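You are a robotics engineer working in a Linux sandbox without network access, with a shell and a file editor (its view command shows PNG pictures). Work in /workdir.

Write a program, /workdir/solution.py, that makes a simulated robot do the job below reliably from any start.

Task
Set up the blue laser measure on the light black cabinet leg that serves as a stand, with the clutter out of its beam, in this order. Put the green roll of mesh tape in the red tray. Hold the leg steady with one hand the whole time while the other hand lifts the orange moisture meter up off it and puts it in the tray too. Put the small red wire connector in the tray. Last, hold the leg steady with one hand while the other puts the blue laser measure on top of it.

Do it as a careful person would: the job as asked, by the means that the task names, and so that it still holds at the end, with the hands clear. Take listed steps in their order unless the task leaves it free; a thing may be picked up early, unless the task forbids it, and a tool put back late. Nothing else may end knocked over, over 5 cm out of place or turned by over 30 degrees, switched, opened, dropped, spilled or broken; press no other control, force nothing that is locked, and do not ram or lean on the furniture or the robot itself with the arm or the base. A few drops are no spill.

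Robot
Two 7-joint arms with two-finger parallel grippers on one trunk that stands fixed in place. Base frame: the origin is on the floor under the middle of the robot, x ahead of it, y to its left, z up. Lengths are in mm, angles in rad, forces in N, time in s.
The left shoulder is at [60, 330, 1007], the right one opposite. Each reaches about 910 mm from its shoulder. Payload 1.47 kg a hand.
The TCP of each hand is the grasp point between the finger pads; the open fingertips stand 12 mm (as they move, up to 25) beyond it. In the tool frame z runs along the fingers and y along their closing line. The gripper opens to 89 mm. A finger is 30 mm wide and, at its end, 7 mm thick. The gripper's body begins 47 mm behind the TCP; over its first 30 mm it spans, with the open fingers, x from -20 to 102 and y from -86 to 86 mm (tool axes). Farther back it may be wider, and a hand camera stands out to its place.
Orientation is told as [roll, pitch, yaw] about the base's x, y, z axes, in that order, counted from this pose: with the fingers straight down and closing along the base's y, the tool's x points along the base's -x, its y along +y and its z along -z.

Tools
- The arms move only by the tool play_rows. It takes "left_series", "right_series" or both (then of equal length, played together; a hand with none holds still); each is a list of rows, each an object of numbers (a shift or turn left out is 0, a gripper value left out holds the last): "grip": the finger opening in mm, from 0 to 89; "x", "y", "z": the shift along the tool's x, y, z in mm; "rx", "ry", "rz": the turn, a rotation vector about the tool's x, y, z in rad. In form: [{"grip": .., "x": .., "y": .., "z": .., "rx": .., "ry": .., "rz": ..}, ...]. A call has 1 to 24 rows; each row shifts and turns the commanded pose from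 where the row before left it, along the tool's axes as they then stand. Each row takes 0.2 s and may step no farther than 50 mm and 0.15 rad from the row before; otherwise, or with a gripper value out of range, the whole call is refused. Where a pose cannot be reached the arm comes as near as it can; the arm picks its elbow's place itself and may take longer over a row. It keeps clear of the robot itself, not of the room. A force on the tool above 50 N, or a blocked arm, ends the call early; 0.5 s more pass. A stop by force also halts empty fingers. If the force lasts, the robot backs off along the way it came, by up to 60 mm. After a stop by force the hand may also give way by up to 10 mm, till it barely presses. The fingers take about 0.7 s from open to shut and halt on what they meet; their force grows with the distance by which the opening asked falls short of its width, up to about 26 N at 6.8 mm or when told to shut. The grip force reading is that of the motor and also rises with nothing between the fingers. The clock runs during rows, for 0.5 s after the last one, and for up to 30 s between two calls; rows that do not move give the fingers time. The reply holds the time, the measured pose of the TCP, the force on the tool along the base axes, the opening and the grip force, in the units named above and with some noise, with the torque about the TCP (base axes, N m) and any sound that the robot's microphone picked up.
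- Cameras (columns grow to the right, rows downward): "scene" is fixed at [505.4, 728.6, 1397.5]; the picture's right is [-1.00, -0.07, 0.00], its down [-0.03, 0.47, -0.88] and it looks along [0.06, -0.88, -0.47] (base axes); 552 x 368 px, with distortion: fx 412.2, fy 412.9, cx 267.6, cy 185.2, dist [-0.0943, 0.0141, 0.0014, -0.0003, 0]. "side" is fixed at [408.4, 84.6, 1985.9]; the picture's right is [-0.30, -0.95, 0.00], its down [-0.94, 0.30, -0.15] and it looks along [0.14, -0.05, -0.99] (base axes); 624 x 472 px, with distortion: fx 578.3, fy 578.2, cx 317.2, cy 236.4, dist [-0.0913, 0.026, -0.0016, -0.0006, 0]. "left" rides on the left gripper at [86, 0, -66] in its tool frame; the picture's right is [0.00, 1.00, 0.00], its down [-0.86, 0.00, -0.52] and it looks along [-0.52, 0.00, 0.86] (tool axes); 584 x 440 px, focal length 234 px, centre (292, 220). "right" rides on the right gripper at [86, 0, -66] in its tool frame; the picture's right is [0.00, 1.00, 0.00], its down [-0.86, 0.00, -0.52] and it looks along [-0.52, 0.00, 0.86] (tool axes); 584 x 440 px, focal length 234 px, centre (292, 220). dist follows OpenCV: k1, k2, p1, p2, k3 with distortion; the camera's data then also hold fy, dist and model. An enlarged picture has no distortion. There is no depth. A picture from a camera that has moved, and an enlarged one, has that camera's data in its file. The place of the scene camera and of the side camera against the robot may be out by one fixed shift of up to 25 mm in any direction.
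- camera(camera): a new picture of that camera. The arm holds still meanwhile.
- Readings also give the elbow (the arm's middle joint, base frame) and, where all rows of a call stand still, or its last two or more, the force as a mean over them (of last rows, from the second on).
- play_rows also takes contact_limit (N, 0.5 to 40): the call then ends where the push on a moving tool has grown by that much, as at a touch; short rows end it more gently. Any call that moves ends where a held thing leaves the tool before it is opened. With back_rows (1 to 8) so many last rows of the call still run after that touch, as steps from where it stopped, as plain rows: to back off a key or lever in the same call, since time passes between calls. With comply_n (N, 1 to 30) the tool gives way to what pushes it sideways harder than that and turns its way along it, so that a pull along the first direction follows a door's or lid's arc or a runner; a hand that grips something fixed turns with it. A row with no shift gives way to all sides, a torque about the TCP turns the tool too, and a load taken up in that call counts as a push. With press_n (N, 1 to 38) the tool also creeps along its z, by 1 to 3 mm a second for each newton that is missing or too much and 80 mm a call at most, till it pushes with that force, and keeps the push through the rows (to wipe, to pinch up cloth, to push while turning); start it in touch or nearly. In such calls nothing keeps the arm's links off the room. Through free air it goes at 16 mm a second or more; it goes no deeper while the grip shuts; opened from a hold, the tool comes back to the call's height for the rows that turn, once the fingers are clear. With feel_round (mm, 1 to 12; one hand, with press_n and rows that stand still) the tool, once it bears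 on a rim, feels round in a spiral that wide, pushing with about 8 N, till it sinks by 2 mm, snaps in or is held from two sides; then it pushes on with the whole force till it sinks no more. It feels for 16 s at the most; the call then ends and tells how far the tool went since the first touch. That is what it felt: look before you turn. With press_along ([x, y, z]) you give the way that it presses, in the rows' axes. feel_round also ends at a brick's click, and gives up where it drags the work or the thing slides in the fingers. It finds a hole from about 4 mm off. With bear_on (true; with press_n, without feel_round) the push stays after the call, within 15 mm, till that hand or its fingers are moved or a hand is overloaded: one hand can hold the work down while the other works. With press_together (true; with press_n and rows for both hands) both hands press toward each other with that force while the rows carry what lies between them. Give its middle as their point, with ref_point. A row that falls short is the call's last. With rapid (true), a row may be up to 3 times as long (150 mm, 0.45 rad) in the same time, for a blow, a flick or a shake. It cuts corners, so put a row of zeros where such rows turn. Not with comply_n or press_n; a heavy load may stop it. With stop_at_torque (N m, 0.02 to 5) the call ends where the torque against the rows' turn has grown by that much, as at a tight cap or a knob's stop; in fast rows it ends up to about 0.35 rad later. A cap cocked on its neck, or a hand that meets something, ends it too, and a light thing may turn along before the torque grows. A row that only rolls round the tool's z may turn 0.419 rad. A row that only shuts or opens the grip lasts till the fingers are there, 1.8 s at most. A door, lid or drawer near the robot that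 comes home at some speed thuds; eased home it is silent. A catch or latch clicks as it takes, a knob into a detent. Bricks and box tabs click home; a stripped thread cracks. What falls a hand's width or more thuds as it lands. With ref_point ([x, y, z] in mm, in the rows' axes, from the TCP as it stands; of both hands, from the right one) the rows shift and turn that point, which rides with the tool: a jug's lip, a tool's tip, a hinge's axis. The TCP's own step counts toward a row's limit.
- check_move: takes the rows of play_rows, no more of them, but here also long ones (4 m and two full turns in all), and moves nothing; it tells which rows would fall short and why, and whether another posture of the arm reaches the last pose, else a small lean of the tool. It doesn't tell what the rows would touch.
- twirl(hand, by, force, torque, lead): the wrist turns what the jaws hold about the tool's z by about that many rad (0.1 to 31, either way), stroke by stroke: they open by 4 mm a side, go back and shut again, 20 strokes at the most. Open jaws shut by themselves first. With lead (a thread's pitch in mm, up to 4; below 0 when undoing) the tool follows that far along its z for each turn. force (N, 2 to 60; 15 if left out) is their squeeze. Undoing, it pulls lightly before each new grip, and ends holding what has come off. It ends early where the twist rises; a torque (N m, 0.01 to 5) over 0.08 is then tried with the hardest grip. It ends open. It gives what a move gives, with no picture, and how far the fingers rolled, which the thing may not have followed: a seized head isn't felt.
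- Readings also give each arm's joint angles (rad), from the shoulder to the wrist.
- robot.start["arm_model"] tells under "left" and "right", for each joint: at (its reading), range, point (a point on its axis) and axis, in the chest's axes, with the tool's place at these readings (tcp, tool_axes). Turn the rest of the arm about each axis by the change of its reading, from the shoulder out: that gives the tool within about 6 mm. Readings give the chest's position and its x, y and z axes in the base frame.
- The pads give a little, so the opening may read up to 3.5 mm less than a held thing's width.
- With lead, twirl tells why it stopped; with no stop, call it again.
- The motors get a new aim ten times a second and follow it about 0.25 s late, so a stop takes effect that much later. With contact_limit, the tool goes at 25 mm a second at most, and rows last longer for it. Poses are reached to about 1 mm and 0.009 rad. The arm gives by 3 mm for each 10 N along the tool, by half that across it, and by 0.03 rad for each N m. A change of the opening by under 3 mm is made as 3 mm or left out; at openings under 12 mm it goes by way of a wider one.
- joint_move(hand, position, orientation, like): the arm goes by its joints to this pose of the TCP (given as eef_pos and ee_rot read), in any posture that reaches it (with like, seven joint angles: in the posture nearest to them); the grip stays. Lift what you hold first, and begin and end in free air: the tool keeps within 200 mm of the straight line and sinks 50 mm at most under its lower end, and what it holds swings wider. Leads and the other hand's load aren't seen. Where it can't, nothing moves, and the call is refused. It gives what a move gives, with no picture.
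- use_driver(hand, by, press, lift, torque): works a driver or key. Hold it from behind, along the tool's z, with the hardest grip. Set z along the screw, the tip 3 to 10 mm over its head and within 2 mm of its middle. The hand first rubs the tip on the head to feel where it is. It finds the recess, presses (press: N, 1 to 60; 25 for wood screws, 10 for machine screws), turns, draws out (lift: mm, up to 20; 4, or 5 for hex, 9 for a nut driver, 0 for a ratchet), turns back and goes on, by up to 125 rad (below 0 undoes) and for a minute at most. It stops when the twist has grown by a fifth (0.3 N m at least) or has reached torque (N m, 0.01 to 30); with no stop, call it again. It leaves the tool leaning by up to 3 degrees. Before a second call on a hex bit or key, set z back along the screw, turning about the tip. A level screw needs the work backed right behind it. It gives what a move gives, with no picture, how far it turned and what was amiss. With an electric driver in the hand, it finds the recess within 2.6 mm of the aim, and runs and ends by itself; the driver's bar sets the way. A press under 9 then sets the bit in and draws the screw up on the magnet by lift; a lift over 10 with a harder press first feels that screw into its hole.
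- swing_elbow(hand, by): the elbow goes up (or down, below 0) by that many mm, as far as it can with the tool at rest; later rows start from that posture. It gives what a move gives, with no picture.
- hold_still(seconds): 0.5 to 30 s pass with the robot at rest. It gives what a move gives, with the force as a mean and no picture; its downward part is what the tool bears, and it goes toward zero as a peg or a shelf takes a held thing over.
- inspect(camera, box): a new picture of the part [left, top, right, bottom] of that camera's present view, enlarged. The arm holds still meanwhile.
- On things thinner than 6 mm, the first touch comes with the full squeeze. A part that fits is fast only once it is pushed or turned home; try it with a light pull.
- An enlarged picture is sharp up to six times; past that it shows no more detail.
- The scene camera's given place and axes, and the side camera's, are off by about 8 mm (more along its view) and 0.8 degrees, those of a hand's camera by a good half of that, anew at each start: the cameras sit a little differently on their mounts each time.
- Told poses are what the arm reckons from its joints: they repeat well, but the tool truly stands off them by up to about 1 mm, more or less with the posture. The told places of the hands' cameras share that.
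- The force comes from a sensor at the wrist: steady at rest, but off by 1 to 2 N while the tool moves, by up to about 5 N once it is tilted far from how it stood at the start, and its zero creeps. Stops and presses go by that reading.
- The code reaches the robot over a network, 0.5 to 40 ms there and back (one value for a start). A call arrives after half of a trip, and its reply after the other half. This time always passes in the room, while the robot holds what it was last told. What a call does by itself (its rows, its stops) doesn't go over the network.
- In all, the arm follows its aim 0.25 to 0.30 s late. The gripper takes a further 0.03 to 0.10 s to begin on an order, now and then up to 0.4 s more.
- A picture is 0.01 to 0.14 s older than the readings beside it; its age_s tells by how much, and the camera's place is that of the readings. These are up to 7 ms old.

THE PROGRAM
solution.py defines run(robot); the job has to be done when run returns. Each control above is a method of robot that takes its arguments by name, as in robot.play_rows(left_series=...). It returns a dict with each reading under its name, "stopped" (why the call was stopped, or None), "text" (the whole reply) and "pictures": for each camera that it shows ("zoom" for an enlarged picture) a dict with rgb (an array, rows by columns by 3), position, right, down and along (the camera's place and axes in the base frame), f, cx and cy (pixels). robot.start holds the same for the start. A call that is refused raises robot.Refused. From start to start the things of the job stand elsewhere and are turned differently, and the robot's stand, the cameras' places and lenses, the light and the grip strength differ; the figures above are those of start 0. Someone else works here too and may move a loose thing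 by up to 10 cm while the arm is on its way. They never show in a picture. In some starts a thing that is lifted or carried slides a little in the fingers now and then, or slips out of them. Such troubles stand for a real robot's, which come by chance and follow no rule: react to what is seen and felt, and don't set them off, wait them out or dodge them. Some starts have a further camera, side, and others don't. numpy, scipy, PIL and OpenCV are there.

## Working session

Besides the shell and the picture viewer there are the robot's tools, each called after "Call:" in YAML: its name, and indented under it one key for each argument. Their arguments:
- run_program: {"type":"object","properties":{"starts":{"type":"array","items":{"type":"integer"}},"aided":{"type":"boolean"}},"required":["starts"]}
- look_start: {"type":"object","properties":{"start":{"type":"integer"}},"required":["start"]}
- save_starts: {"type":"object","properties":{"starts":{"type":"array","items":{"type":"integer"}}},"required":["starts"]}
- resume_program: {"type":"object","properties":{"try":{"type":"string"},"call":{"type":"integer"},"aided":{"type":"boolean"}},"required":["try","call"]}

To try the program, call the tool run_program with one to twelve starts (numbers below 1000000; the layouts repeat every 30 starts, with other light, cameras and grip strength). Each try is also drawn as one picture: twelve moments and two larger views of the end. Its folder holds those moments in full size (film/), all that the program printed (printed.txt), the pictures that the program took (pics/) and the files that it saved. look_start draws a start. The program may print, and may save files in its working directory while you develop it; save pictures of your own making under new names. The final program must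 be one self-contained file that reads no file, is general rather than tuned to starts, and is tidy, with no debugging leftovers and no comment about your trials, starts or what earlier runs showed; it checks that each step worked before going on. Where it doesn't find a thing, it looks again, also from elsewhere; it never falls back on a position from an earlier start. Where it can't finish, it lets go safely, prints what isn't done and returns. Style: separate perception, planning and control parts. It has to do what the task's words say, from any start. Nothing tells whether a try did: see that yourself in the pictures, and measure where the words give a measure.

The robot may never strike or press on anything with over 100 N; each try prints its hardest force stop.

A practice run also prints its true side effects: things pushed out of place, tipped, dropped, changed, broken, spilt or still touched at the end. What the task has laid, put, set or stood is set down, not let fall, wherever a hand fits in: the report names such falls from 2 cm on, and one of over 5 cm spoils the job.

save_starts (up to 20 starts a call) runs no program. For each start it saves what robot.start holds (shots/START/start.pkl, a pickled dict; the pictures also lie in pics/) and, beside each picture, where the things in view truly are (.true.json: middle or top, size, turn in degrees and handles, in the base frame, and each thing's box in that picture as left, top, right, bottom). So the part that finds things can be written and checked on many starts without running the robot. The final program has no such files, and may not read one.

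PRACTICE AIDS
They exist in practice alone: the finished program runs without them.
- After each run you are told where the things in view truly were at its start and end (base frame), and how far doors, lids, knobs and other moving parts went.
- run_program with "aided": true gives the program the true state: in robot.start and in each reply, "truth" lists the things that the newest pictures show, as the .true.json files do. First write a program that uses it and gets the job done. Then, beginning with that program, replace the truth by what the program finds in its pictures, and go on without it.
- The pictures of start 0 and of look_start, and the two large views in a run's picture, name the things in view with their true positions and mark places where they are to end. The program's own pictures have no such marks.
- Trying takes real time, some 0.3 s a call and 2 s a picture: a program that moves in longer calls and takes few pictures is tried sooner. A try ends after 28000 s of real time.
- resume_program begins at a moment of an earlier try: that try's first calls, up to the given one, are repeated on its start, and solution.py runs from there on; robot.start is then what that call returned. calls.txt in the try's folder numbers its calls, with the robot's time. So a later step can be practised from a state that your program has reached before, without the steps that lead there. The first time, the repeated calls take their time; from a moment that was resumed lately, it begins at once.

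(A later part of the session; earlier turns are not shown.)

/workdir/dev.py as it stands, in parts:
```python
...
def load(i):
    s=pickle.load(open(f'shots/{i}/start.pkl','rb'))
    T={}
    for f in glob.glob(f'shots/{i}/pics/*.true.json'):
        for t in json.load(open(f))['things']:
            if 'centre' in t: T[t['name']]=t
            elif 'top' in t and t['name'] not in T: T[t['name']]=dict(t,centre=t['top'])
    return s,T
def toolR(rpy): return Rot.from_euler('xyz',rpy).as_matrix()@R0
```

```bash
cd /workdir; ls; ls runs; cat dev.py rect.py wr.py exp_base.py; cat p0.py
```

```text
cal0.pkl
col.py
dev.py
exp_base.py
fg.py
gr.py
mont.py
ov.py
p0.py
pics
rect.py
runs
shots
solution.py
start0
tile.py
tri.py
v
wr.py
003_start0
004_start10
005_start0
005_start12
005_start2
005_start3
005_start9
006_start25
import pickle, json, glob, numpy as np
from scipy.spatial.transform import Rotation as Rot
R0=np.diag([-1.,1,-1])
def load(i):
    s=pickle.load(open(f'shots/{i}/start.pkl','rb'))
    T={}
    for f in glob.glob(f'shots/{i}/pics/*.true.json'):
        for t in json.load(open(f))['things']:
            if 'centre' in t: T[t['name']]=t
            elif 'top' in t and t['name'] not in T: T[t['name']]=dict(t,centre=t['top'])
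    return s,T
def toolR(rpy): return Rot.from_euler('xyz',rpy).as_matrix()@R0
from dev import *
import cv2,sys
def proj(p,X):
    X=np.asarray(X,float); d=X-p['position']
    x=d@p['right'];y=d@p['down'];z=d@p['along']
    x=x/z;y=y/z
    if 'dist' in p and p['dist'] is not None:
        k1,k2,p1,p2,k3=p['dist']; r2=x*x+y*y; s=1+k1*r2+k2*r2*r2+k3*r2**3
        x,y=x*s+2*p1*x*y+p2*(r2+2*x*x), y*s+p1*(r2+2*y*y)+2*p2*x*y
    return np.stack([p['f']*x+p['cx'],p.get('fy',p['f'])*y+p['cy']],-1),z
def frame(T):
    c=np.array(T['cabinet leg']['centre']);a=np.radians(T['cabinet leg']['yaw'])
    u=np.array([np.cos(a),np.sin(a),0]); v=np.array([-np.sin(a),np.cos(a),0])
    return np.array([c[0],c[1],0]),u,v
if __name__=='__main__':
    ims=[]
    for i,cam in [(0,'left'),(18,'left'),(4,'side'),(25,'left'),(9,'side'),(20,'scene')]:
        s,T=load(i);o,u,v=frame(T);p=s['pictures'][cam]
        U,V=np.meshgrid(np.arange(-700,500,2.),np.arange(600,-300,-2.))
        X=o+U[...,None]*u+V[...,None]*v+[0,0,890]
        px,z=proj(p,X)
        im=cv2.remap(p['rgb'][:,:,::-1],px[...,0].astype('f4'),px[...,1].astype('f4'),cv2.INTER_LINEAR)
        for a in range(-700,500,100): cv2.line(im,((a+700)//2,0),((a+700)//2,450),(255,255,0) if a else (0,255,255),1)
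        for a in range(-300,600,100): cv2.line(im,(0,(600-a)//2),(600,(600-a)//2),(255,255,0) if a else (0,255,255),1)
        ims.append(im)
    cv2.imwrite('v/a.png',np.vstack([np.hstack(ims[:3]),np.hstack(ims[3:])]))
    for i in range(30):
        s,T=load(i);o,u,v=frame(T)
        f=lambda X:np.round([(np.array(X)-o)@u,(np.array(X)-o)@v]).astype(int)
        print(i,'robot',f([0,0,0]),'tape',f(T['mesh tape']['centre']),'tray',f(T['punch list tray']['centre']),T['punch list tray']['yaw']-T['cabinet leg']['yaw'],'conn',f(T['wire connector']['centre']),'laser',f(T['laser measure']['centre']),T['laser measure']['yaw']-T['cabinet leg']['yaw'])
from rect import *
np.set_printoptions(precision=0,suppress=True,linewidth=200)
def fk(m,q):
    R=np.eye(3);p=np.zeros(3);pts=[];ax=[]
    for j in range(7):
        a=np.array(m['axis'][j]);o=np.array(m['point'][j]); pts.append(R@o+p); ax.append(R@a)
        Q=Rot.from_rotvec(a*(q[j]-m['at'][j])).as_matrix(); p=R@(o-Q@o)+p; R=R@Q
    pts.append(R@np.array(m['tcp'])+p)
    return np.array(pts)+[0,0,1007],np.array(ax)
if __name__=='__main__':
  for i,front in ((0,-198),(2,-137),(3,-130),(9,-125),(12,-182)):
    s,T=load(i);o,u,v=frame(T);M=np.array([u,v,[0,0,1]])
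    L=pickle.load(open(f'runs/005_start{i}/log.pkl','rb'))
    for n,(name,kw,b,r) in enumerate(L):
        if 'right_series' in kw:
            P,A=fk(s['arm_model']['right'],r['right_joint angles']); P=(P-o)@M.T-[0,front,0]
            print(i,n+1,r['clock'],'W',P[5],'flange',P[6],'tcp',P[7],'STOP' if r['stopped'] else '', 'leant' in r['text'])
import numpy as np, pickle, time
from scipy.spatial.transform import Rotation as Rot
R0=np.diag([-1.,1,-1])
def toolR(rpy): return Rot.from_euler('xyz',rpy).as_matrix()@R0
LOG=[]
class X:
    def __init__(s,robot):
        s.r=robot; s.st=dict(robot.start); s.cmd={h:s.pose(h) for h in('left','right')}
    def pose(s,h): return np.array(s.st[h+'_eef_pos']), toolR(s.st[h+'_ee_rot'])
    def rows(s,h,p,R,grip=None,step=40):
        p0,R0_=s.pose(h)
        rv=Rot.from_matrix(R0_.T@R).as_rotvec()
        n=int(max(1,np.ceil(np.linalg.norm(p-p0)/step),np.ceil(np.linalg.norm(rv)/0.13)))
        out=[]
        for k in range(n):
            Rk=R0_@Rot.from_rotvec(rv*k/n).as_matrix()
            d=Rk.T@(p-p0)/n
            r=dict(x=d[0],y=d[1],z=d[2],rx=rv[0]/n,ry=rv[1]/n,rz=rv[2]/n)
            if grip is not None: r['grip']=grip
            out.append({k:float(v) for k,v in r.items()})
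        return out
    def call(s,name,**kw):
        b=dict(s.st); b.pop('pictures',None); b.pop('truth',None)
        try: r=getattr(s.r,name)(**kw)
        except s.r.Refused as e:
            print('REFUSED',name,e); return None
        s.st.update(r); LOG.append((name,kw,b,r)); return r
    def show(s,h,tag,r):
        if r is None: return
        print(tag,h,r['clock'],r[h+'_eef_pos'],r[h+'_ee_rot'],'q',r[h+'_joint angles'],'F',r[h+'_wrist_force'],'g',r[h+'_finger_gap'],r[h+'_gripper_force'],r['stopped'] or '',[l for l in r['text'].split('\n') if not l.startswith(('left','right','chest','clock'))])
    def move(s,h,p,R,grip=None,step=40,chunk=24,**kw):
        rs=s.rows(h,np.array(p,float),R,grip,step)
        while rs:
            r=s.call('play_rows',**{h+'_series':rs[:chunk]},**kw); rs=rs[chunk:]
            s.show(h,'MOVE',r)
            if r['stopped']: break
        return r
    def grip(s,h,g):
        r=s.call('play_rows',**{h+'_series':[dict(grip=g)]}); s.show(h,'GRIP',r); return r
    def snap(s,cam,box=None):
        return s.call('camera',camera=cam) if box is None else s.call('inspect',camera=cam,box=[int(b) for b in box])
    def zoom(s,cam,P,half):
        p=s.r.start['pictures'][cam]; d=np.array(P)-p['position']; z=d@p['along']
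        u=p['f']*(d@p['right'])/z+p['cx']; v=p['f']*(d@p['down'])/z+p['cy']; h=half*p['f']/z
        H,W=p['rgb'].shape[:2]
        return s.snap(cam,[max(0,u-h),max(0,v-h),min(W,u+h),min(H,v+h)])
    def save(s): pickle.dump(LOG,open('log.pkl','wb'))
from dev import *
import cv2
from scipy.optimize import least_squares
from scipy.ndimage import map_coordinates
np.set_printoptions(precision=2,suppress=True,linewidth=200)
COL={'green':((85,170),(.16,1),(.12,1)),'red':((-15,13),(.5,1),(.15,1)),'orange':((14,29),(.58,1),(.25,1)),'blue':((190,235),(.17,1),(.12,1))}
class View:
    def __init__(s,p):
        rgb=p['rgb']; s.K=np.array([[p['f'],0,p['cx']],[0,p.get('fy',p['f']),p['cy']],[0,0,1]])
        if p.get('dist') is not None: rgb=cv2.undistort(rgb,s.K,np.array(p['dist'],float))
        s.rgb=rgb; s.p=np.array(p['position'],float); s.R=Rot.from_matrix(np.stack([p['right'],p['down'],p['along']],1)).as_matrix()
        s.hsv=cv2.cvtColor(cv2.GaussianBlur(rgb.astype('f4')/255,(0,0),.6),cv2.COLOR_RGB2HSV); s.hsv[...,0]=(s.hsv[...,0]+60)%360-60
        s.c={}
    def mask(s,c):
        if c=='dark': return ((s.hsv[...,2]<.42)).astype('u1')
        return cv2.inRange(s.hsv,*[np.array(a,'f4') for a in zip(*COL[c])])//255
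    def sdf(s,c):
        if c not in s.c:
            m=s.mask(c); m=cv2.morphologyEx(m,cv2.MORPH_OPEN,np.ones((2,2),'u1'),anchor=(0,0)) if 0 else m
            a=cv2.distanceTransform(1-m,cv2.DIST_L2,5); b=cv2.distanceTransform(m,cv2.DIST_L2,5)
            s.c[c]=cv2.GaussianBlur(np.where(m>0,.5-b,a-.5).astype('f4'),(0,0),.7)
        return s.c[c]
    def proj(s,X,d=np.zeros(6)):
        Y=((X-s.p)@s.R-d[:3])@Rot.from_rotvec(d[3:]).as_matrix(); Y=Y@s.K.T
        return Y[:,:2]/Y[:,2:]
def ring(r,z,n=32): a=np.arange(n)*2*np.pi/n; return np.c_[r*np.cos(a),r*np.sin(a),np.full(n,z)]
def rrect(l,w,r,z):
    a=np.radians([0,30,60,90]); o=[]
    for k,(sx,sy) in enumerate([(1,1),(-1,1),(-1,-1),(1,-1)]):
        o.append(np.c_[sx*(l/2-r)+r*np.cos(a+k*np.pi/2),sy*(w/2-r)+r*np.sin(a+k*np.pi/2),np.full(4,z)])
    return np.vstack(o)
def rbox(l,w,h,r):
    return np.vstack([rrect(l-2*r*(1-np.cos(a)),w-2*r*(1-np.cos(a)),max(r*np.cos(a),.01),s*(h/2-r+r*np.sin(a))) for a in np.radians([0,45,90]) for s in(-1,1)])
def shapes(d):
    return {'mesh tape':('green',np.vstack([ring(d[0],-25),ring(d[0],25)]),[0,0,0]),
     'punch list tray':('red',np.vstack([rrect(d[1],d[2],d[3],30),rrect(d[1],d[2],d[3],25),rrect(d[4],d[5],d[6],-30)]),[0,0,0]),
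     'moisture meter':('orange',rbox(d[7],d[8],28,d[9]),[-7.5,0,0]),
     'laser measure':('blue',rbox(d[10],d[11],30,d[9]),[0,0,0])}
def world(t,V,off): return (V+off)@Rot.from_euler('z',t['yaw'],degrees=True).as_matrix().T+t['centre']
def outline(v,X,d,step=3):
    px=v.proj(X,d); h=cv2.convexHull(px.astype('f4'),returnPoints=False)[:,0]; j=np.roll(h,-1)
    L=np.linalg.norm(px[h]-px[j],axis=1); c=np.r_[0,np.cumsum(L)]; s=np.arange(0,c[-1],step); k=np.searchsorted(c,s,'right')-1; w=(s-c[k])/L[k]
    return h[k],j[k],w[:,None]
def samp(im,px): return map_coordinates(im,px[:,::-1].T,order=1,mode='nearest')
D0=np.array([60,260,180,12,250,170,12,130,55,6,125,55.])
def fitcam(v,T,D,d=None,sig=(5,.008)):
    d=np.zeros(6) if d is None else d
    S=shapes(D)
    for sc in(6,3,1.5,.8):
        it=[]
        for n,(c,V,off) in S.items():
            X=world(T[n],V,off)
            if (((X-v.p)@v.R)[:,2]<20).any(): continue
            a,b,w=outline(v,X,d); P=X[a]*(1-w)+X[b]*w; px=v.proj(P,d)
            ok=(px>2).all(1)&(px<np.array(v.rgb.shape[1::-1])-3).all(1); ok&=abs(samp(v.sdf(c),px))<3*sc
            it.append((c,P[ok]))
        f=lambda d:np.r_[np.concatenate([samp(v.sdf(c),v.proj(P,d)) for c,P in it]),d[:3]/sig[0],d[3:]/sig[1]]
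        r=least_squares(f,d,loss='cauchy',f_scale=sc,x_scale=[1,1,1,.003,.003,.003],diff_step=None,max_nfev=15); d=r.x
    return d,np.median(abs(r.fun))
if __name__=='__main__':
    Vs=[(i,View(s['pictures']['left']),T) for i in range(40) for s,T in [load(i)]]
    D=D0.copy(); ds={i:None for i in range(40)}
    for rnd in range(3):
        for i,v,T in Vs: ds[i],e=fitcam(v,T,D,ds[i])
        it=[]
        S=shapes(D)
        for i,v,T in Vs:
            for n,(c,V,off) in S.items():
                X=world(T[n],V,off);a,b,w=outline(v,X,ds[i]);px=v.proj(X[a]*(1-w)+X[b]*w,ds[i])
                ok=(px>2).all(1)&(px<np.array(v.rgb.shape[1::-1])-3).all(1); ok&=abs(samp(v.sdf(c),px))<4
                it.append((i,v,T,n,a[ok],b[ok],w[ok]))
        def f(D):
            S=shapes(D);o=[]
            for i,v,T,n,a,b,w in it:
                c,V,off=S[n];X=world(T[n],V,off); o.append(samp(v.sdf(c),v.proj(X[a]*(1-w)+X[b]*w,ds[i])))
            return np.concatenate(o)
        r=least_squares(f,D,loss='cauchy',f_scale=.8,max_nfev=10); D=r.x; print(D,np.median(abs(r.fun)))
    A=np.array([ds[i] for i in range(40)]); A2=A*[1,1,1,57.3,57.3,57.3]; print(A2[:12]); print(A2.mean(0),A2.std(0))
    pickle.dump((D,ds),open('cal0.pkl','wb'))
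    ims=[]
    for i,v,T in Vs[:6]:
        im=v.rgb[:,:,::-1].copy(); im=cv2.resize(im,None,fx=2,fy=2)
        for n,(c,V,off) in shapes(D).items():
            px=v.proj(world(T[n],V,off),ds[i]); h=cv2.convexHull(np.round(px*2+.5).astype('i4')); cv2.polylines(im,[h],True,(255,255,0),1)
        ims.append(im[100:700,:800])
    cv2.imwrite('v/a.png',np.vstack([np.hstack(ims[:2]),np.hstack(ims[2:4])]))
```

View /workdir/start0/pics/000_scene.png

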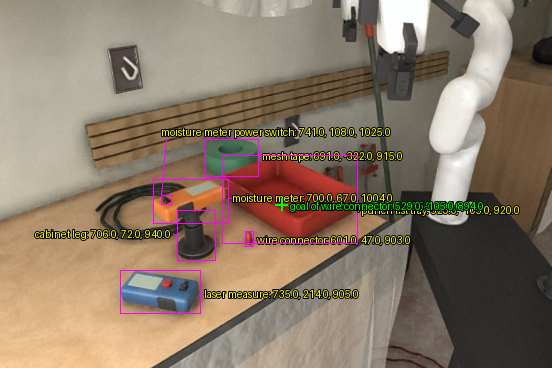

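```bash
cd /workdir; python -c "
import pickle,cv2,numpy as np
for i in (0,9):
    L=pickle.load(open(f'runs/005_start{i}/log.pkl','rb'))
    ims=[]
    for n,(name,kw,b,r) in enumerate(L):
        if r.get('pictures'):
            for c,p in r['pictures'].items():
                print(i,n,name,kw,c,p['rgb'].shape,np.round(p['position']),{k:v for k,v in p.items() if k not in ('rgb','position','right','down','along')})
                ims.append(cv2.resize(p['rgb'][:,:,::-1],(584,440)))
    while len(ims)%3: ims.append(ims[0]*0)
    cv2.imwrite(f'v/c{i}.png',np.vstack([np.hstack(ims[k:k+3]) for k in range(0,len(ims),3)]))
"; cat shots/0/pics/000_left.true.json | head -c 3000
```

```text
0 5 camera {'camera': 'left'} left (440, 584, 3) [ 694.  221. 1180.] {'f': 234.3, 'cx': 292.0, 'cy': 220.0, 'age_s': 0.029}
0 7 camera {'camera': 'left'} left (440, 584, 3) [ 629.  178. 1191.] {'f': 234.3, 'cx': 292.0, 'cy': 220.0, 'age_s': 0.023}
0 9 camera {'camera': 'left'} left (440, 584, 3) [ 661.   90. 1207.] {'f': 234.3, 'cx': 292.0, 'cy': 220.0, 'age_s': 0.018}
0 11 camera {'camera': 'left'} left (440, 584, 3) [ 590.   60. 1192.] {'f': 234.3, 'cx': 292.0, 'cy': 220.0, 'age_s': 0.046}
0 13 camera {'camera': 'left'} left (440, 584, 3) [ 603.   45. 1174.] {'f': 234.3, 'cx': 292.0, 'cy': 220.0, 'age_s': 0.04}
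0 15 camera {'camera': 'left'} left (440, 584, 3) [ 528.   45. 1187.] {'f': 234.3, 'cx': 292.0, 'cy': 220.0, 'age_s': 0.044}
0 17 camera {'camera': 'left'} left (440, 584, 3) [ 518.  -94. 1190.] {'f': 234.3, 'cx': 292.0, 'cy': 220.0, 'age_s': 0.028}
0 19 camera {'camera': 'left'} left (440, 584, 3) [ 443.  -84. 1188.] {'f': 234.3, 'cx': 292.0, 'cy': 220.0, 'age_s': 0.022}
0 21 camera {'camera': 'left'} left (440, 584, 3) [ 444.  -83. 1189.] {'f': 234.3, 'cx': 292.0, 'cy': 220.0, 'age_s': 0.018}
0 25 camera {'camera': 'right'} right (440, 584, 3) [ 680. -322. 1187.] {'f': 234.3, 'cx': 292.0, 'cy': 220.0, 'age_s': 0.021}
0 27 camera {'camera': 'right'} right (440, 584, 3) [ 620. -363. 1186.] {'f': 234.3, 'cx': 292.0, 'cy': 220.0, 'age_s': 0.032}
0 29 camera {'camera': 'right'} right (440, 584, 3) [ 573. -175. 1190.] {'f': 234.3, 'cx': 292.0, 'cy': 220.0, 'age_s': 0.029}
0 31 camera {'camera': 'right'} right (440, 584, 3) [ 501. -144. 1182.] {'f': 234.3, 'cx': 292.0, 'cy': 220.0, 'age_s': 0.024}
0 33 camera {'camera': 'right'} right (440, 584, 3) [ 548.  -89. 1181.] {'f': 234.3, 'cx': 292.0, 'cy': 220.0, 'age_s': 0.044}
0 35 camera {'camera': 'right'} right (440, 584, 3) [ 633.  -56. 1193.] {'f': 234.3, 'cx': 292.0, 'cy': 220.0, 'age_s': 0.031}
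0 37 camera {'camera': 'right'} right (440, 584, 3) [ 633.  -56. 1193.] {'f': 234.3, 'cx': 292.0, 'cy': 220.0, 'age_s': 0.037}
9 5 camera {'camera': 'left'} left (440, 584, 3) [ 758.  279. 1191.] {'f': 234.3, 'cx': 292.0, 'cy': 220.0, 'age_s': 0.039}
9 7 camera {'camera': 'left'} left (440, 584, 3) [ 718.  199. 1193.] {'f': 234.3, 'cx': 292.0, 'cy': 220.0, 'age_s': 0.018}
9 9 camera {'camera': 'left'} left (440, 584, 3) [ 623.   87. 1210.] {'f': 234.3, 'cx': 292.0, 'cy': 220.0, 'age_s': 0.021}
9 11 camera {'camera': 'left'} left (440, 584, 3) [ 548.   80. 1187.] {'f': 234.3, 'cx': 292.0, 'cy': 220.0, 'age_s': 0.023}
9 13 camera {'camera': 'left'} left (440, 584, 3) [ 561.  -42. 1173.] {'f': 234.3, 'cx': 292.0, 'cy': 220.0, 'age_s': 0.024}
9 15 camera {'camera': 'left'} left (440, 584, 3) [ 486.  -37. 1188.] {'f': 234.3, 'cx': 292.0, 'cy': 220.0, 'age_s': 0.016}
9 17 camera {'camera': 'left'} left (440, 584, 3) [ 462. -110. 1189.] {'f': 234.3, 'cx': 292.0, 'cy': 220.0, 'age_s': 0.018}
9 19 camera {'camera': 'left'} left (440, 584, 3) [ 396.  -72. 1182.] {'f': 234.3, 'cx': 292.0, 'cy': 220.0, 'age_s': 0.026}
9 21 camera {'camera': 'left'} left (440, 584, 3) [ 396.  -72. 1182.] {'f': 234.3, 'cx': 292.0, 'cy': 220.0, 'age_s': 0.04}
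9 25 camera {'camera': 'right'} right (440, 584, 3) [ 670. -287. 1186.] {'f': 234.3, 'cx': 292.0, 'cy': 220.0, 'age_s': 0.016}
9 27 camera {'camera': 'right'} right (440, 584, 3) [ 606. -326. 1186.] {'f': 234.3, 'cx': 292.0, 'cy': 220.0, 'age_s': 0.018}
9 29 camera {'camera': 'right'} right (440, 584, 3) [ 518. -199. 1180.] {'f': 234.3, 'cx': 292.0, 'cy': 220.0, 'age_s': 0.017}
9 31 camera {'camera': 'right'} right (440, 584, 3) [ 420. -131. 1181.] {'f': 234.3, 'cx': 292.0, 'cy': 220.0, 'age_s': 0.041}
9 33 camera {'camera': 'right'} right (440, 584, 3) [ 578.   58. 1206.] {'f': 234.3, 'cx': 292.0, 'cy': 220.0, 'age_s': 0.026}
9 35 camera {'camera': 'right'} right (440, 584, 3) [ 572.   24. 1200.] {'f': 234.3, 'cx': 292.0, 'cy': 220.0, 'age_s': 0.034}
9 37 camera {'camera': 'right'} right (440, 584, 3) [ 572.   24. 1200.] {'f': 234.3, 'cx': 292.0, 'cy': 220.0, 'age_s': 0.035}
{"time_s": 0.0, "things": [{"name": "mesh tape", "centre": [691.0, -322.0, 915.0], "size": [150.0, 143.0, 50.0], "yaw": -83.0, "tilt": 0, "foot_top_z": [890.0, 940.0], "box": [50, 253, 137, 316]}, {"name": "punch list tray", "top": [529.0, -105.0, 894.0], "size": [236.0, 156.0], "yaw": -45.0}, {"name": "cabinet leg", "centre": [706.0, 72.0, 940.0], "size": [76.0, 76.0, 100.0], "yaw": -135.0, "tilt": 0, "foot_top_z": [890.0, 990.0], "box": [254, 271, 285, 313]}, {"name": "moisture meter", "centre": [700.0, 67.0, 1004.0], "size": [145.0, 55.0, 28.0], "yaw": -135.0, "tilt": 0, "foot_top_z": [990.0, 1018.0], "box": [230, 299, 296, 348]}, {"name": "wire connector", "centre": [601.0, 47.0, 903.0], "size": [20.0, 17.0, 26.0], "yaw": 110.0, "tilt": 0, "foot_top_z": [890.0, 916.0], "box": [250, 245, 261, 257]}, {"name": "laser measure", "centre": [735.0, 214.0, 905.0], "size": [125.0, 55.0, 30.0], "yaw": -9.0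, "tilt": 0, "foot_top_z": [890.0, 920.0], "box": [312, 273, 346, 318]}, {"name": "moisture meter power switch", "centre": [741.0, 108.0, 1025.0], "handles": [[742.0, 109.0, 1028.0]], "moves": "turns", "axis": [0.71, -0.71, 0.0], "pivot": [739.0, 105.0, 1018.0], "now": -0.0, "shut_open": [0.0, 50.0], "box": [277, 339, 286, 350]}, {"name": "punch list tray", "centre": [529.0, -105.0, 920.0], "size": [260.0, 180.0, 60.0], "yaw": -45.0, "tilt": 0, "foot_top_z": [890.0, 950.0], "box": [86, 144, 252, 292]}]}
```

View /workdir/v/c0.png

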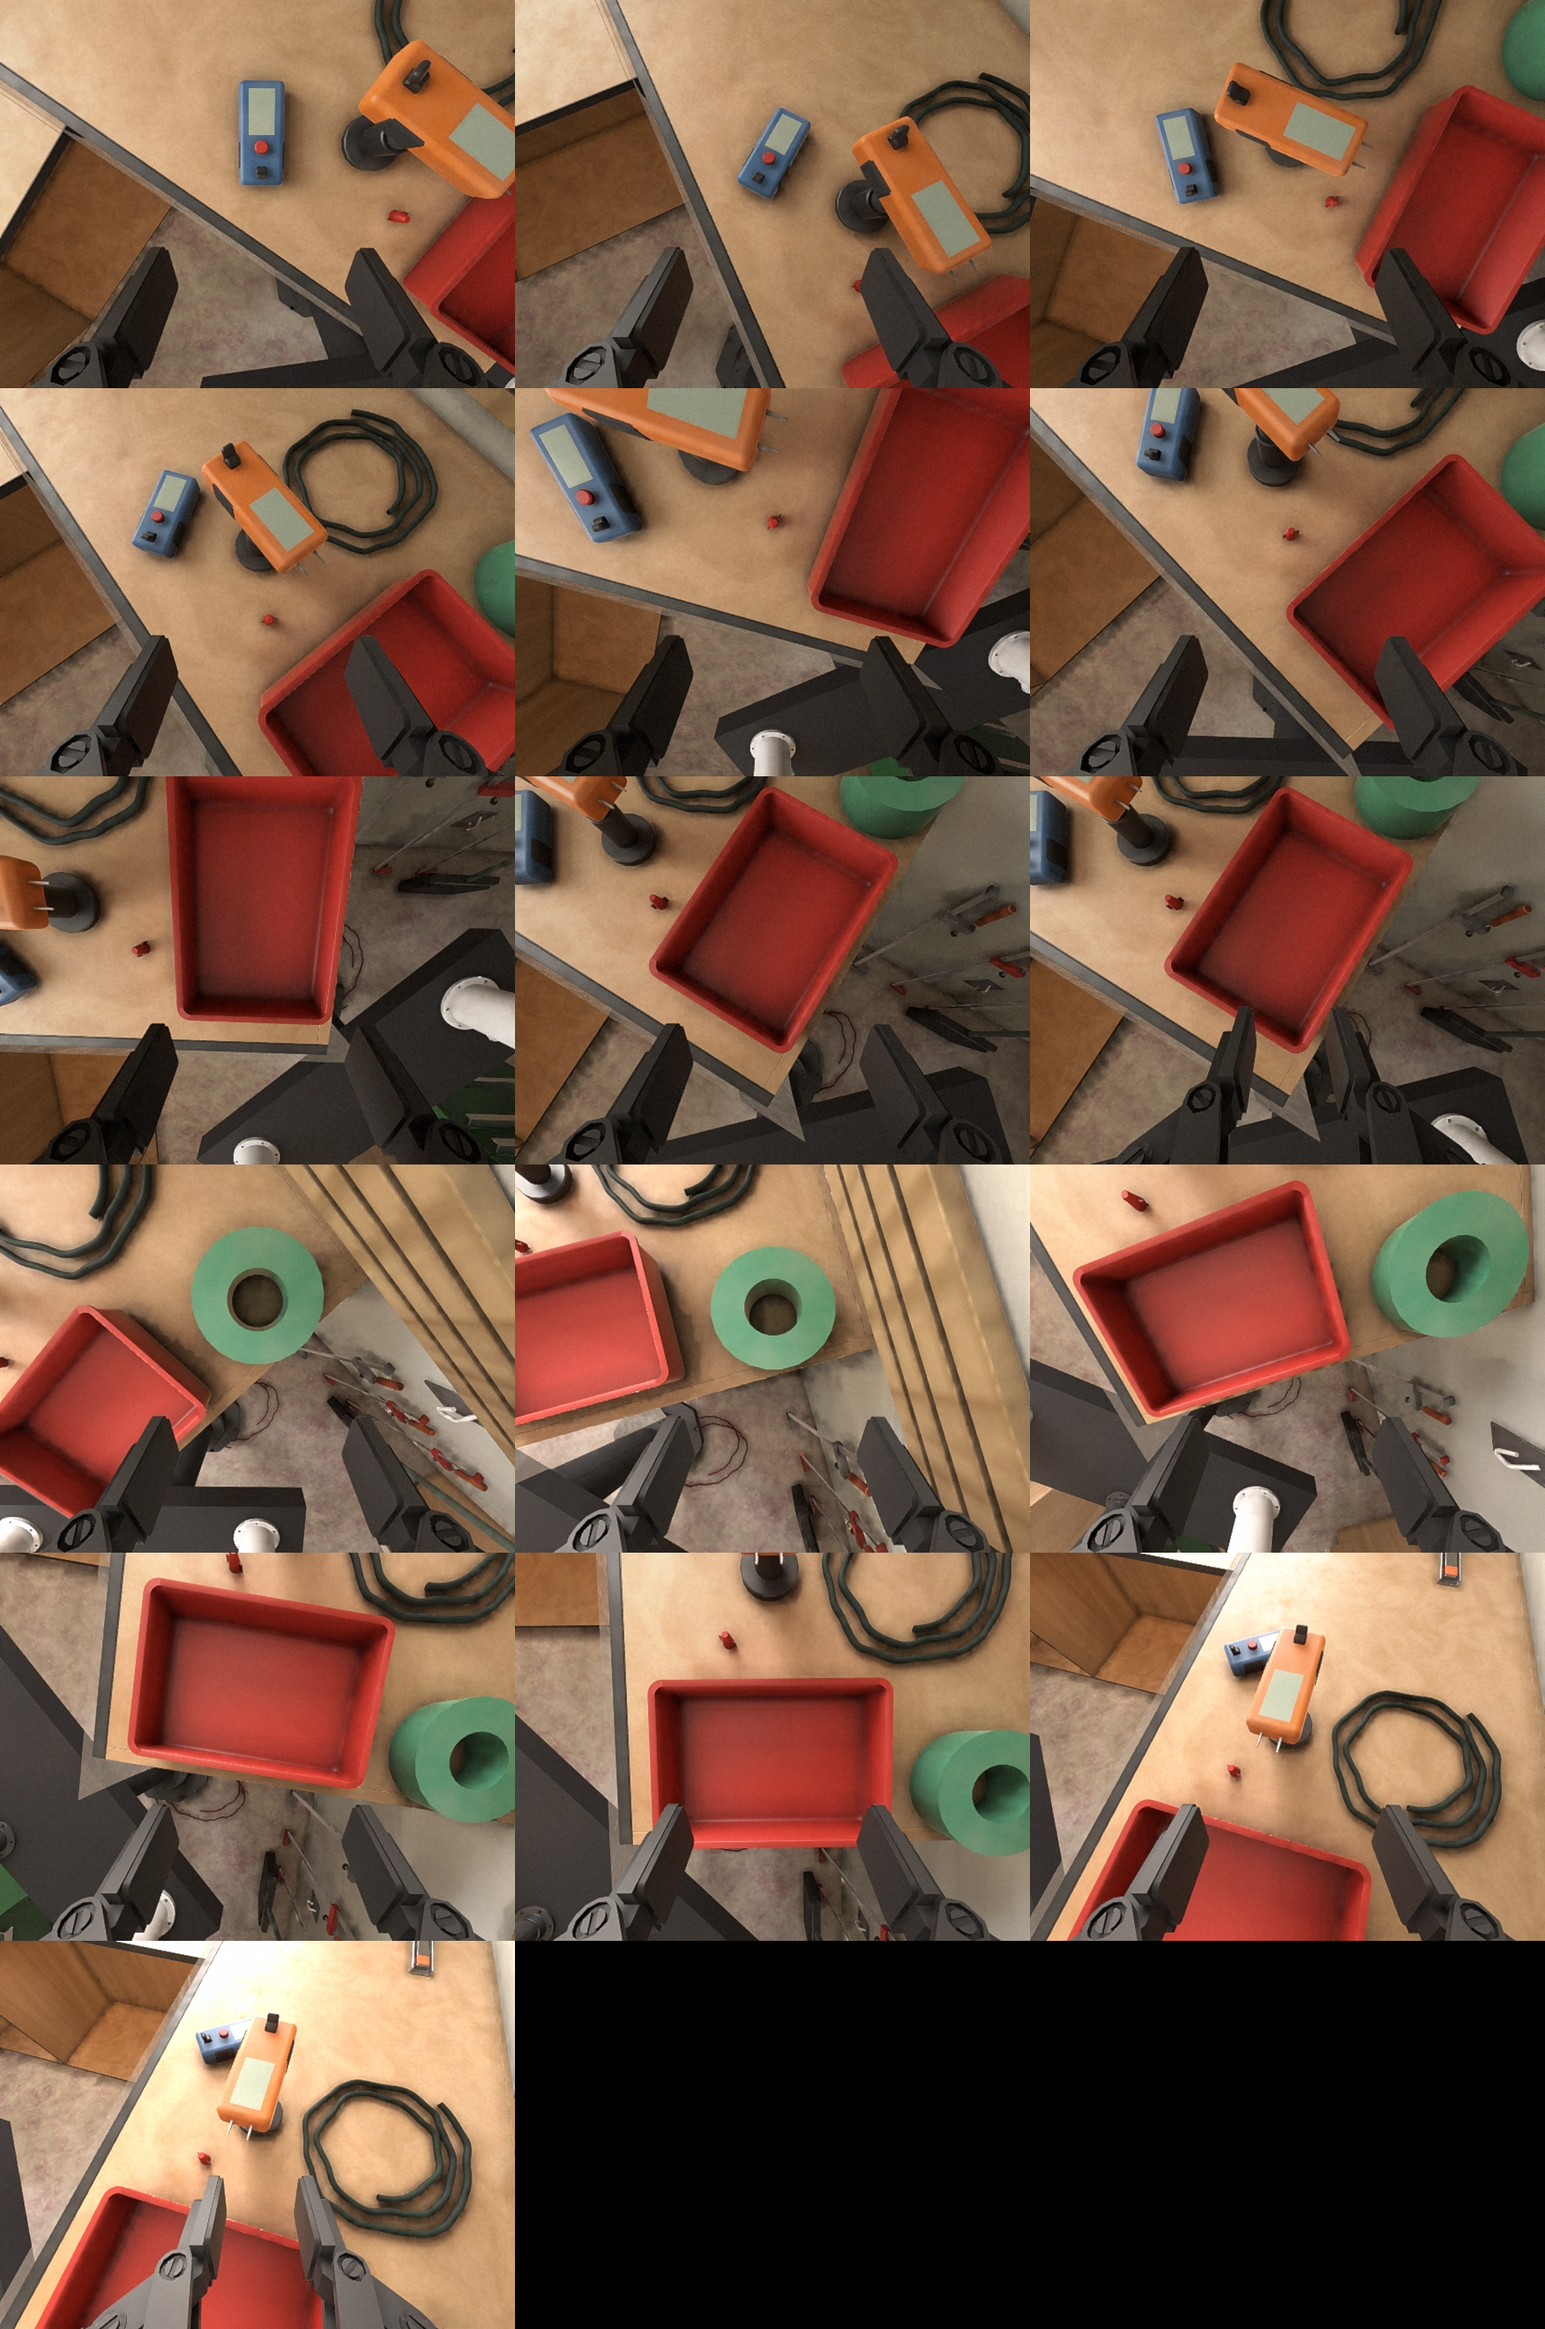

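```bash
cd /workdir; python -c "
from dev import *
np.set_printoptions(precision=4,suppress=True,linewidth=200)
for i in (0,1,2,7,33):
    s,T=load(i)
    for h in ('left','right'):
        p=s['pictures'][h]; R=toolR(s[h+'_ee_rot'])
        print(i,h,R.T@(np.array(p['position'])-s[h+'_eef_pos']),R.T@p['along'],R.T@p['right'],p['f'],p['cx'],p['position'],p['along'])
s,T=load(0); print(s['arm_model']['left'])
import collections
for i in range(30):
    s,T=load(i); 
    d=np.array(T['moisture meter']['centre'])-T['cabinet leg']['centre']
    if i<3: print([ (n,t.get('size')) for n,t in T.items()])
print({tuple(load(i)[1]['mesh tape']['size']) for i in range(40)})
"
python -c "
import pickle,cv2,numpy as np
L=pickle.load(open('/workdir/runs/005_start0/log.pkl','rb'))
P=[r['pictures'] for n,k,b,r in L if r.get('pictures')]
a=P[0]['left']['rgb'][260:440,40:240,::-1]; b=P[0]['left']['rgb'][90:220,370:500,::-1]; c=P[15]['right']['rgb'][250:430,180:400,::-1];d=P[13]['right']['rgb'][0:130,200:330,::-1]
f=lambda x:cv2.resize(x,(int(x.shape[1]*540/x.shape[0]),540),interpolation=cv2.INTER_CUBIC)
im=[np.hstack([f(a),f(b)]),np.hstack([f(c),f(d)])]; w=min(i.shape[1] for i in im)
cv2.imwrite('/workdir/v/a.png',np.vstack([i[:,:w] for i in im]))"
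```

```text
0 left [ 86.7006  -0.0386 -66.3004] [-0.5175  0.0009  0.8557] [ 0.0005  1.     -0.0007] 234.3 292.0 [ 283.7  125.6 1306.4] [ 0.5175 -0.0036 -0.8557]
0 right [ 86.2   0.1 -65.5] [-0.5181 -0.0003  0.8554] [0.0001 1.     0.0005] 234.3 292.0 [ 265.5 -604.6 1270.4] [ 0.5181 -0.0003 -0.8554]
1 left [ 86.4681   0.3268 -66.4731] [-0.5161  0.0009  0.8566] [-0.0001  1.     -0.0011] 234.3 292.0 [ 276.5  145.5 1307.9] [ 0.5178 -0.0001 -0.8556]
1 right [ 85.9   0.  -65.2] [-0.5172  0.001   0.8558] [ 0.0008  1.     -0.0007] 234.3 292.0 [ 283.5 -130.6 1279.3] [ 0.5172  0.001  -0.8558]
2 left [ 86.4331  -0.1613 -66.1275] [-0.5173 -0.0007  0.8559] [0.0007 1.     0.0013] 234.3 292.0 [ 267.4  167.4 1312.4] [ 0.5156  0.0012 -0.8569]
2 right [ 86.2      0.204  -65.7997] [-0.5165 -0.0019  0.8563] [-0.0003  1.      0.0021] 234.3 292.0 [ 270.4 -599.3 1247.1] [ 0.5165  0.0008 -0.8563]
7 left [ 86.3326   0.     -66.2275] [-0.5183 -0.001   0.8552] [0.0008 1.     0.0017] 234.3 292.0 [ 267.9  167.9 1282.2] [ 0.5166 -0.001  -0.8562]
7 right [ 86.7   0.7 -65.5] [-0.5179 -0.0009  0.8554] [0.0006 1.     0.0015] 234.3 292.0 [ 182.6 -535.4 1328.2] [ 0.5179 -0.0009 -0.8554]
33 left [ 86.6   0.  -66.4] [-0.5157  0.0002  0.8568] [0.0003 1.     0.    ] 234.3 292.0 [ 252.5  195.9 1272.5] [ 0.5157  0.0002 -0.8568]
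33 right [ 86.   -0.1 -65.5] [-0.5161 -0.0002  0.8566] [0.0008 1.     0.0007] 234.3 292.0 [ 210.2 -122.1 1336.3] [ 0.5161 -0.0002 -0.8566]
{'at': [0.86394, -0.19862, -0.22689, 1.43955, -0.04346, 1.89368, -2.51607], 'range': [[-3.05433, 3.05433], [-2.02458, 2.05949], [-3.05433, 3.05433], [-0.05236, 3.15905], [-3.05433, 3.05433], [-1.65806, 3.10669], [-3.05433, 3.05433]], 'point': [[60.0, 330.0, 0.0], [60.0, 330.0, 0.0], [22.5, 373.9, 287.2], [64.0, 343.5, 297.3], [309.1, 170.6, 479.9], [309.1, 170.6, 479.9], [370.6, 125.6, 383.0]], 'axis': [[0.0, 0.0, -1.0], [0.7604, 0.6495, 0.0], [0.1281, -0.15, -0.9804], [0.5977, 0.8005, -0.0444], [-0.7679, 0.5557, -0.3188], [0.5871, 0.8095, -0.0033], [0.0006, 0.0036, 1.0]], 'slides': [False, False, False, False, False, False, False], 'tcp': [370.5, 125.1, 233.2], 'tool_axes': [[-1.0, 0.0019, 0.0006], [0.0019, 1.0, -0.0036], [-0.0006, -0.0036, -1.0]]}
[('mesh tape', [150.0, 143.0, 50.0]), ('punch list tray', [260.0, 180.0, 60.0]), ('cabinet leg', [76.0, 76.0, 100.0]), ('moisture meter', [145.0, 55.0, 28.0]), ('wire connector', [20.0, 17.0, 26.0]), ('laser measure', [125.0, 55.0, 30.0]), ('moisture meter power switch', None)]
[('mesh tape', [150.0, 143.0, 50.0]), ('punch list tray', [260.0, 180.0, 60.0]), ('cabinet leg', [76.0, 76.0, 100.0]), ('moisture meter', [145.0, 55.0, 28.0]), ('wire connector', [20.0, 17.0, 26.0]), ('laser measure', [125.0, 55.0, 30.0]), ('moisture meter power switch', None)]
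[('mesh tape', [150.0, 143.0, 50.0]), ('punch list tray', [260.0, 180.0, 60.0]), ('cabinet leg', [76.0, 76.0, 100.0]), ('moisture meter', [145.0, 55.0, 28.0]), ('wire connector', [20.0, 17.0, 26.0]), ('laser measure', [125.0, 55.0, 30.0]), ('moisture meter power switch', None)]
{(150.0, 143.0, 50.0)}
```

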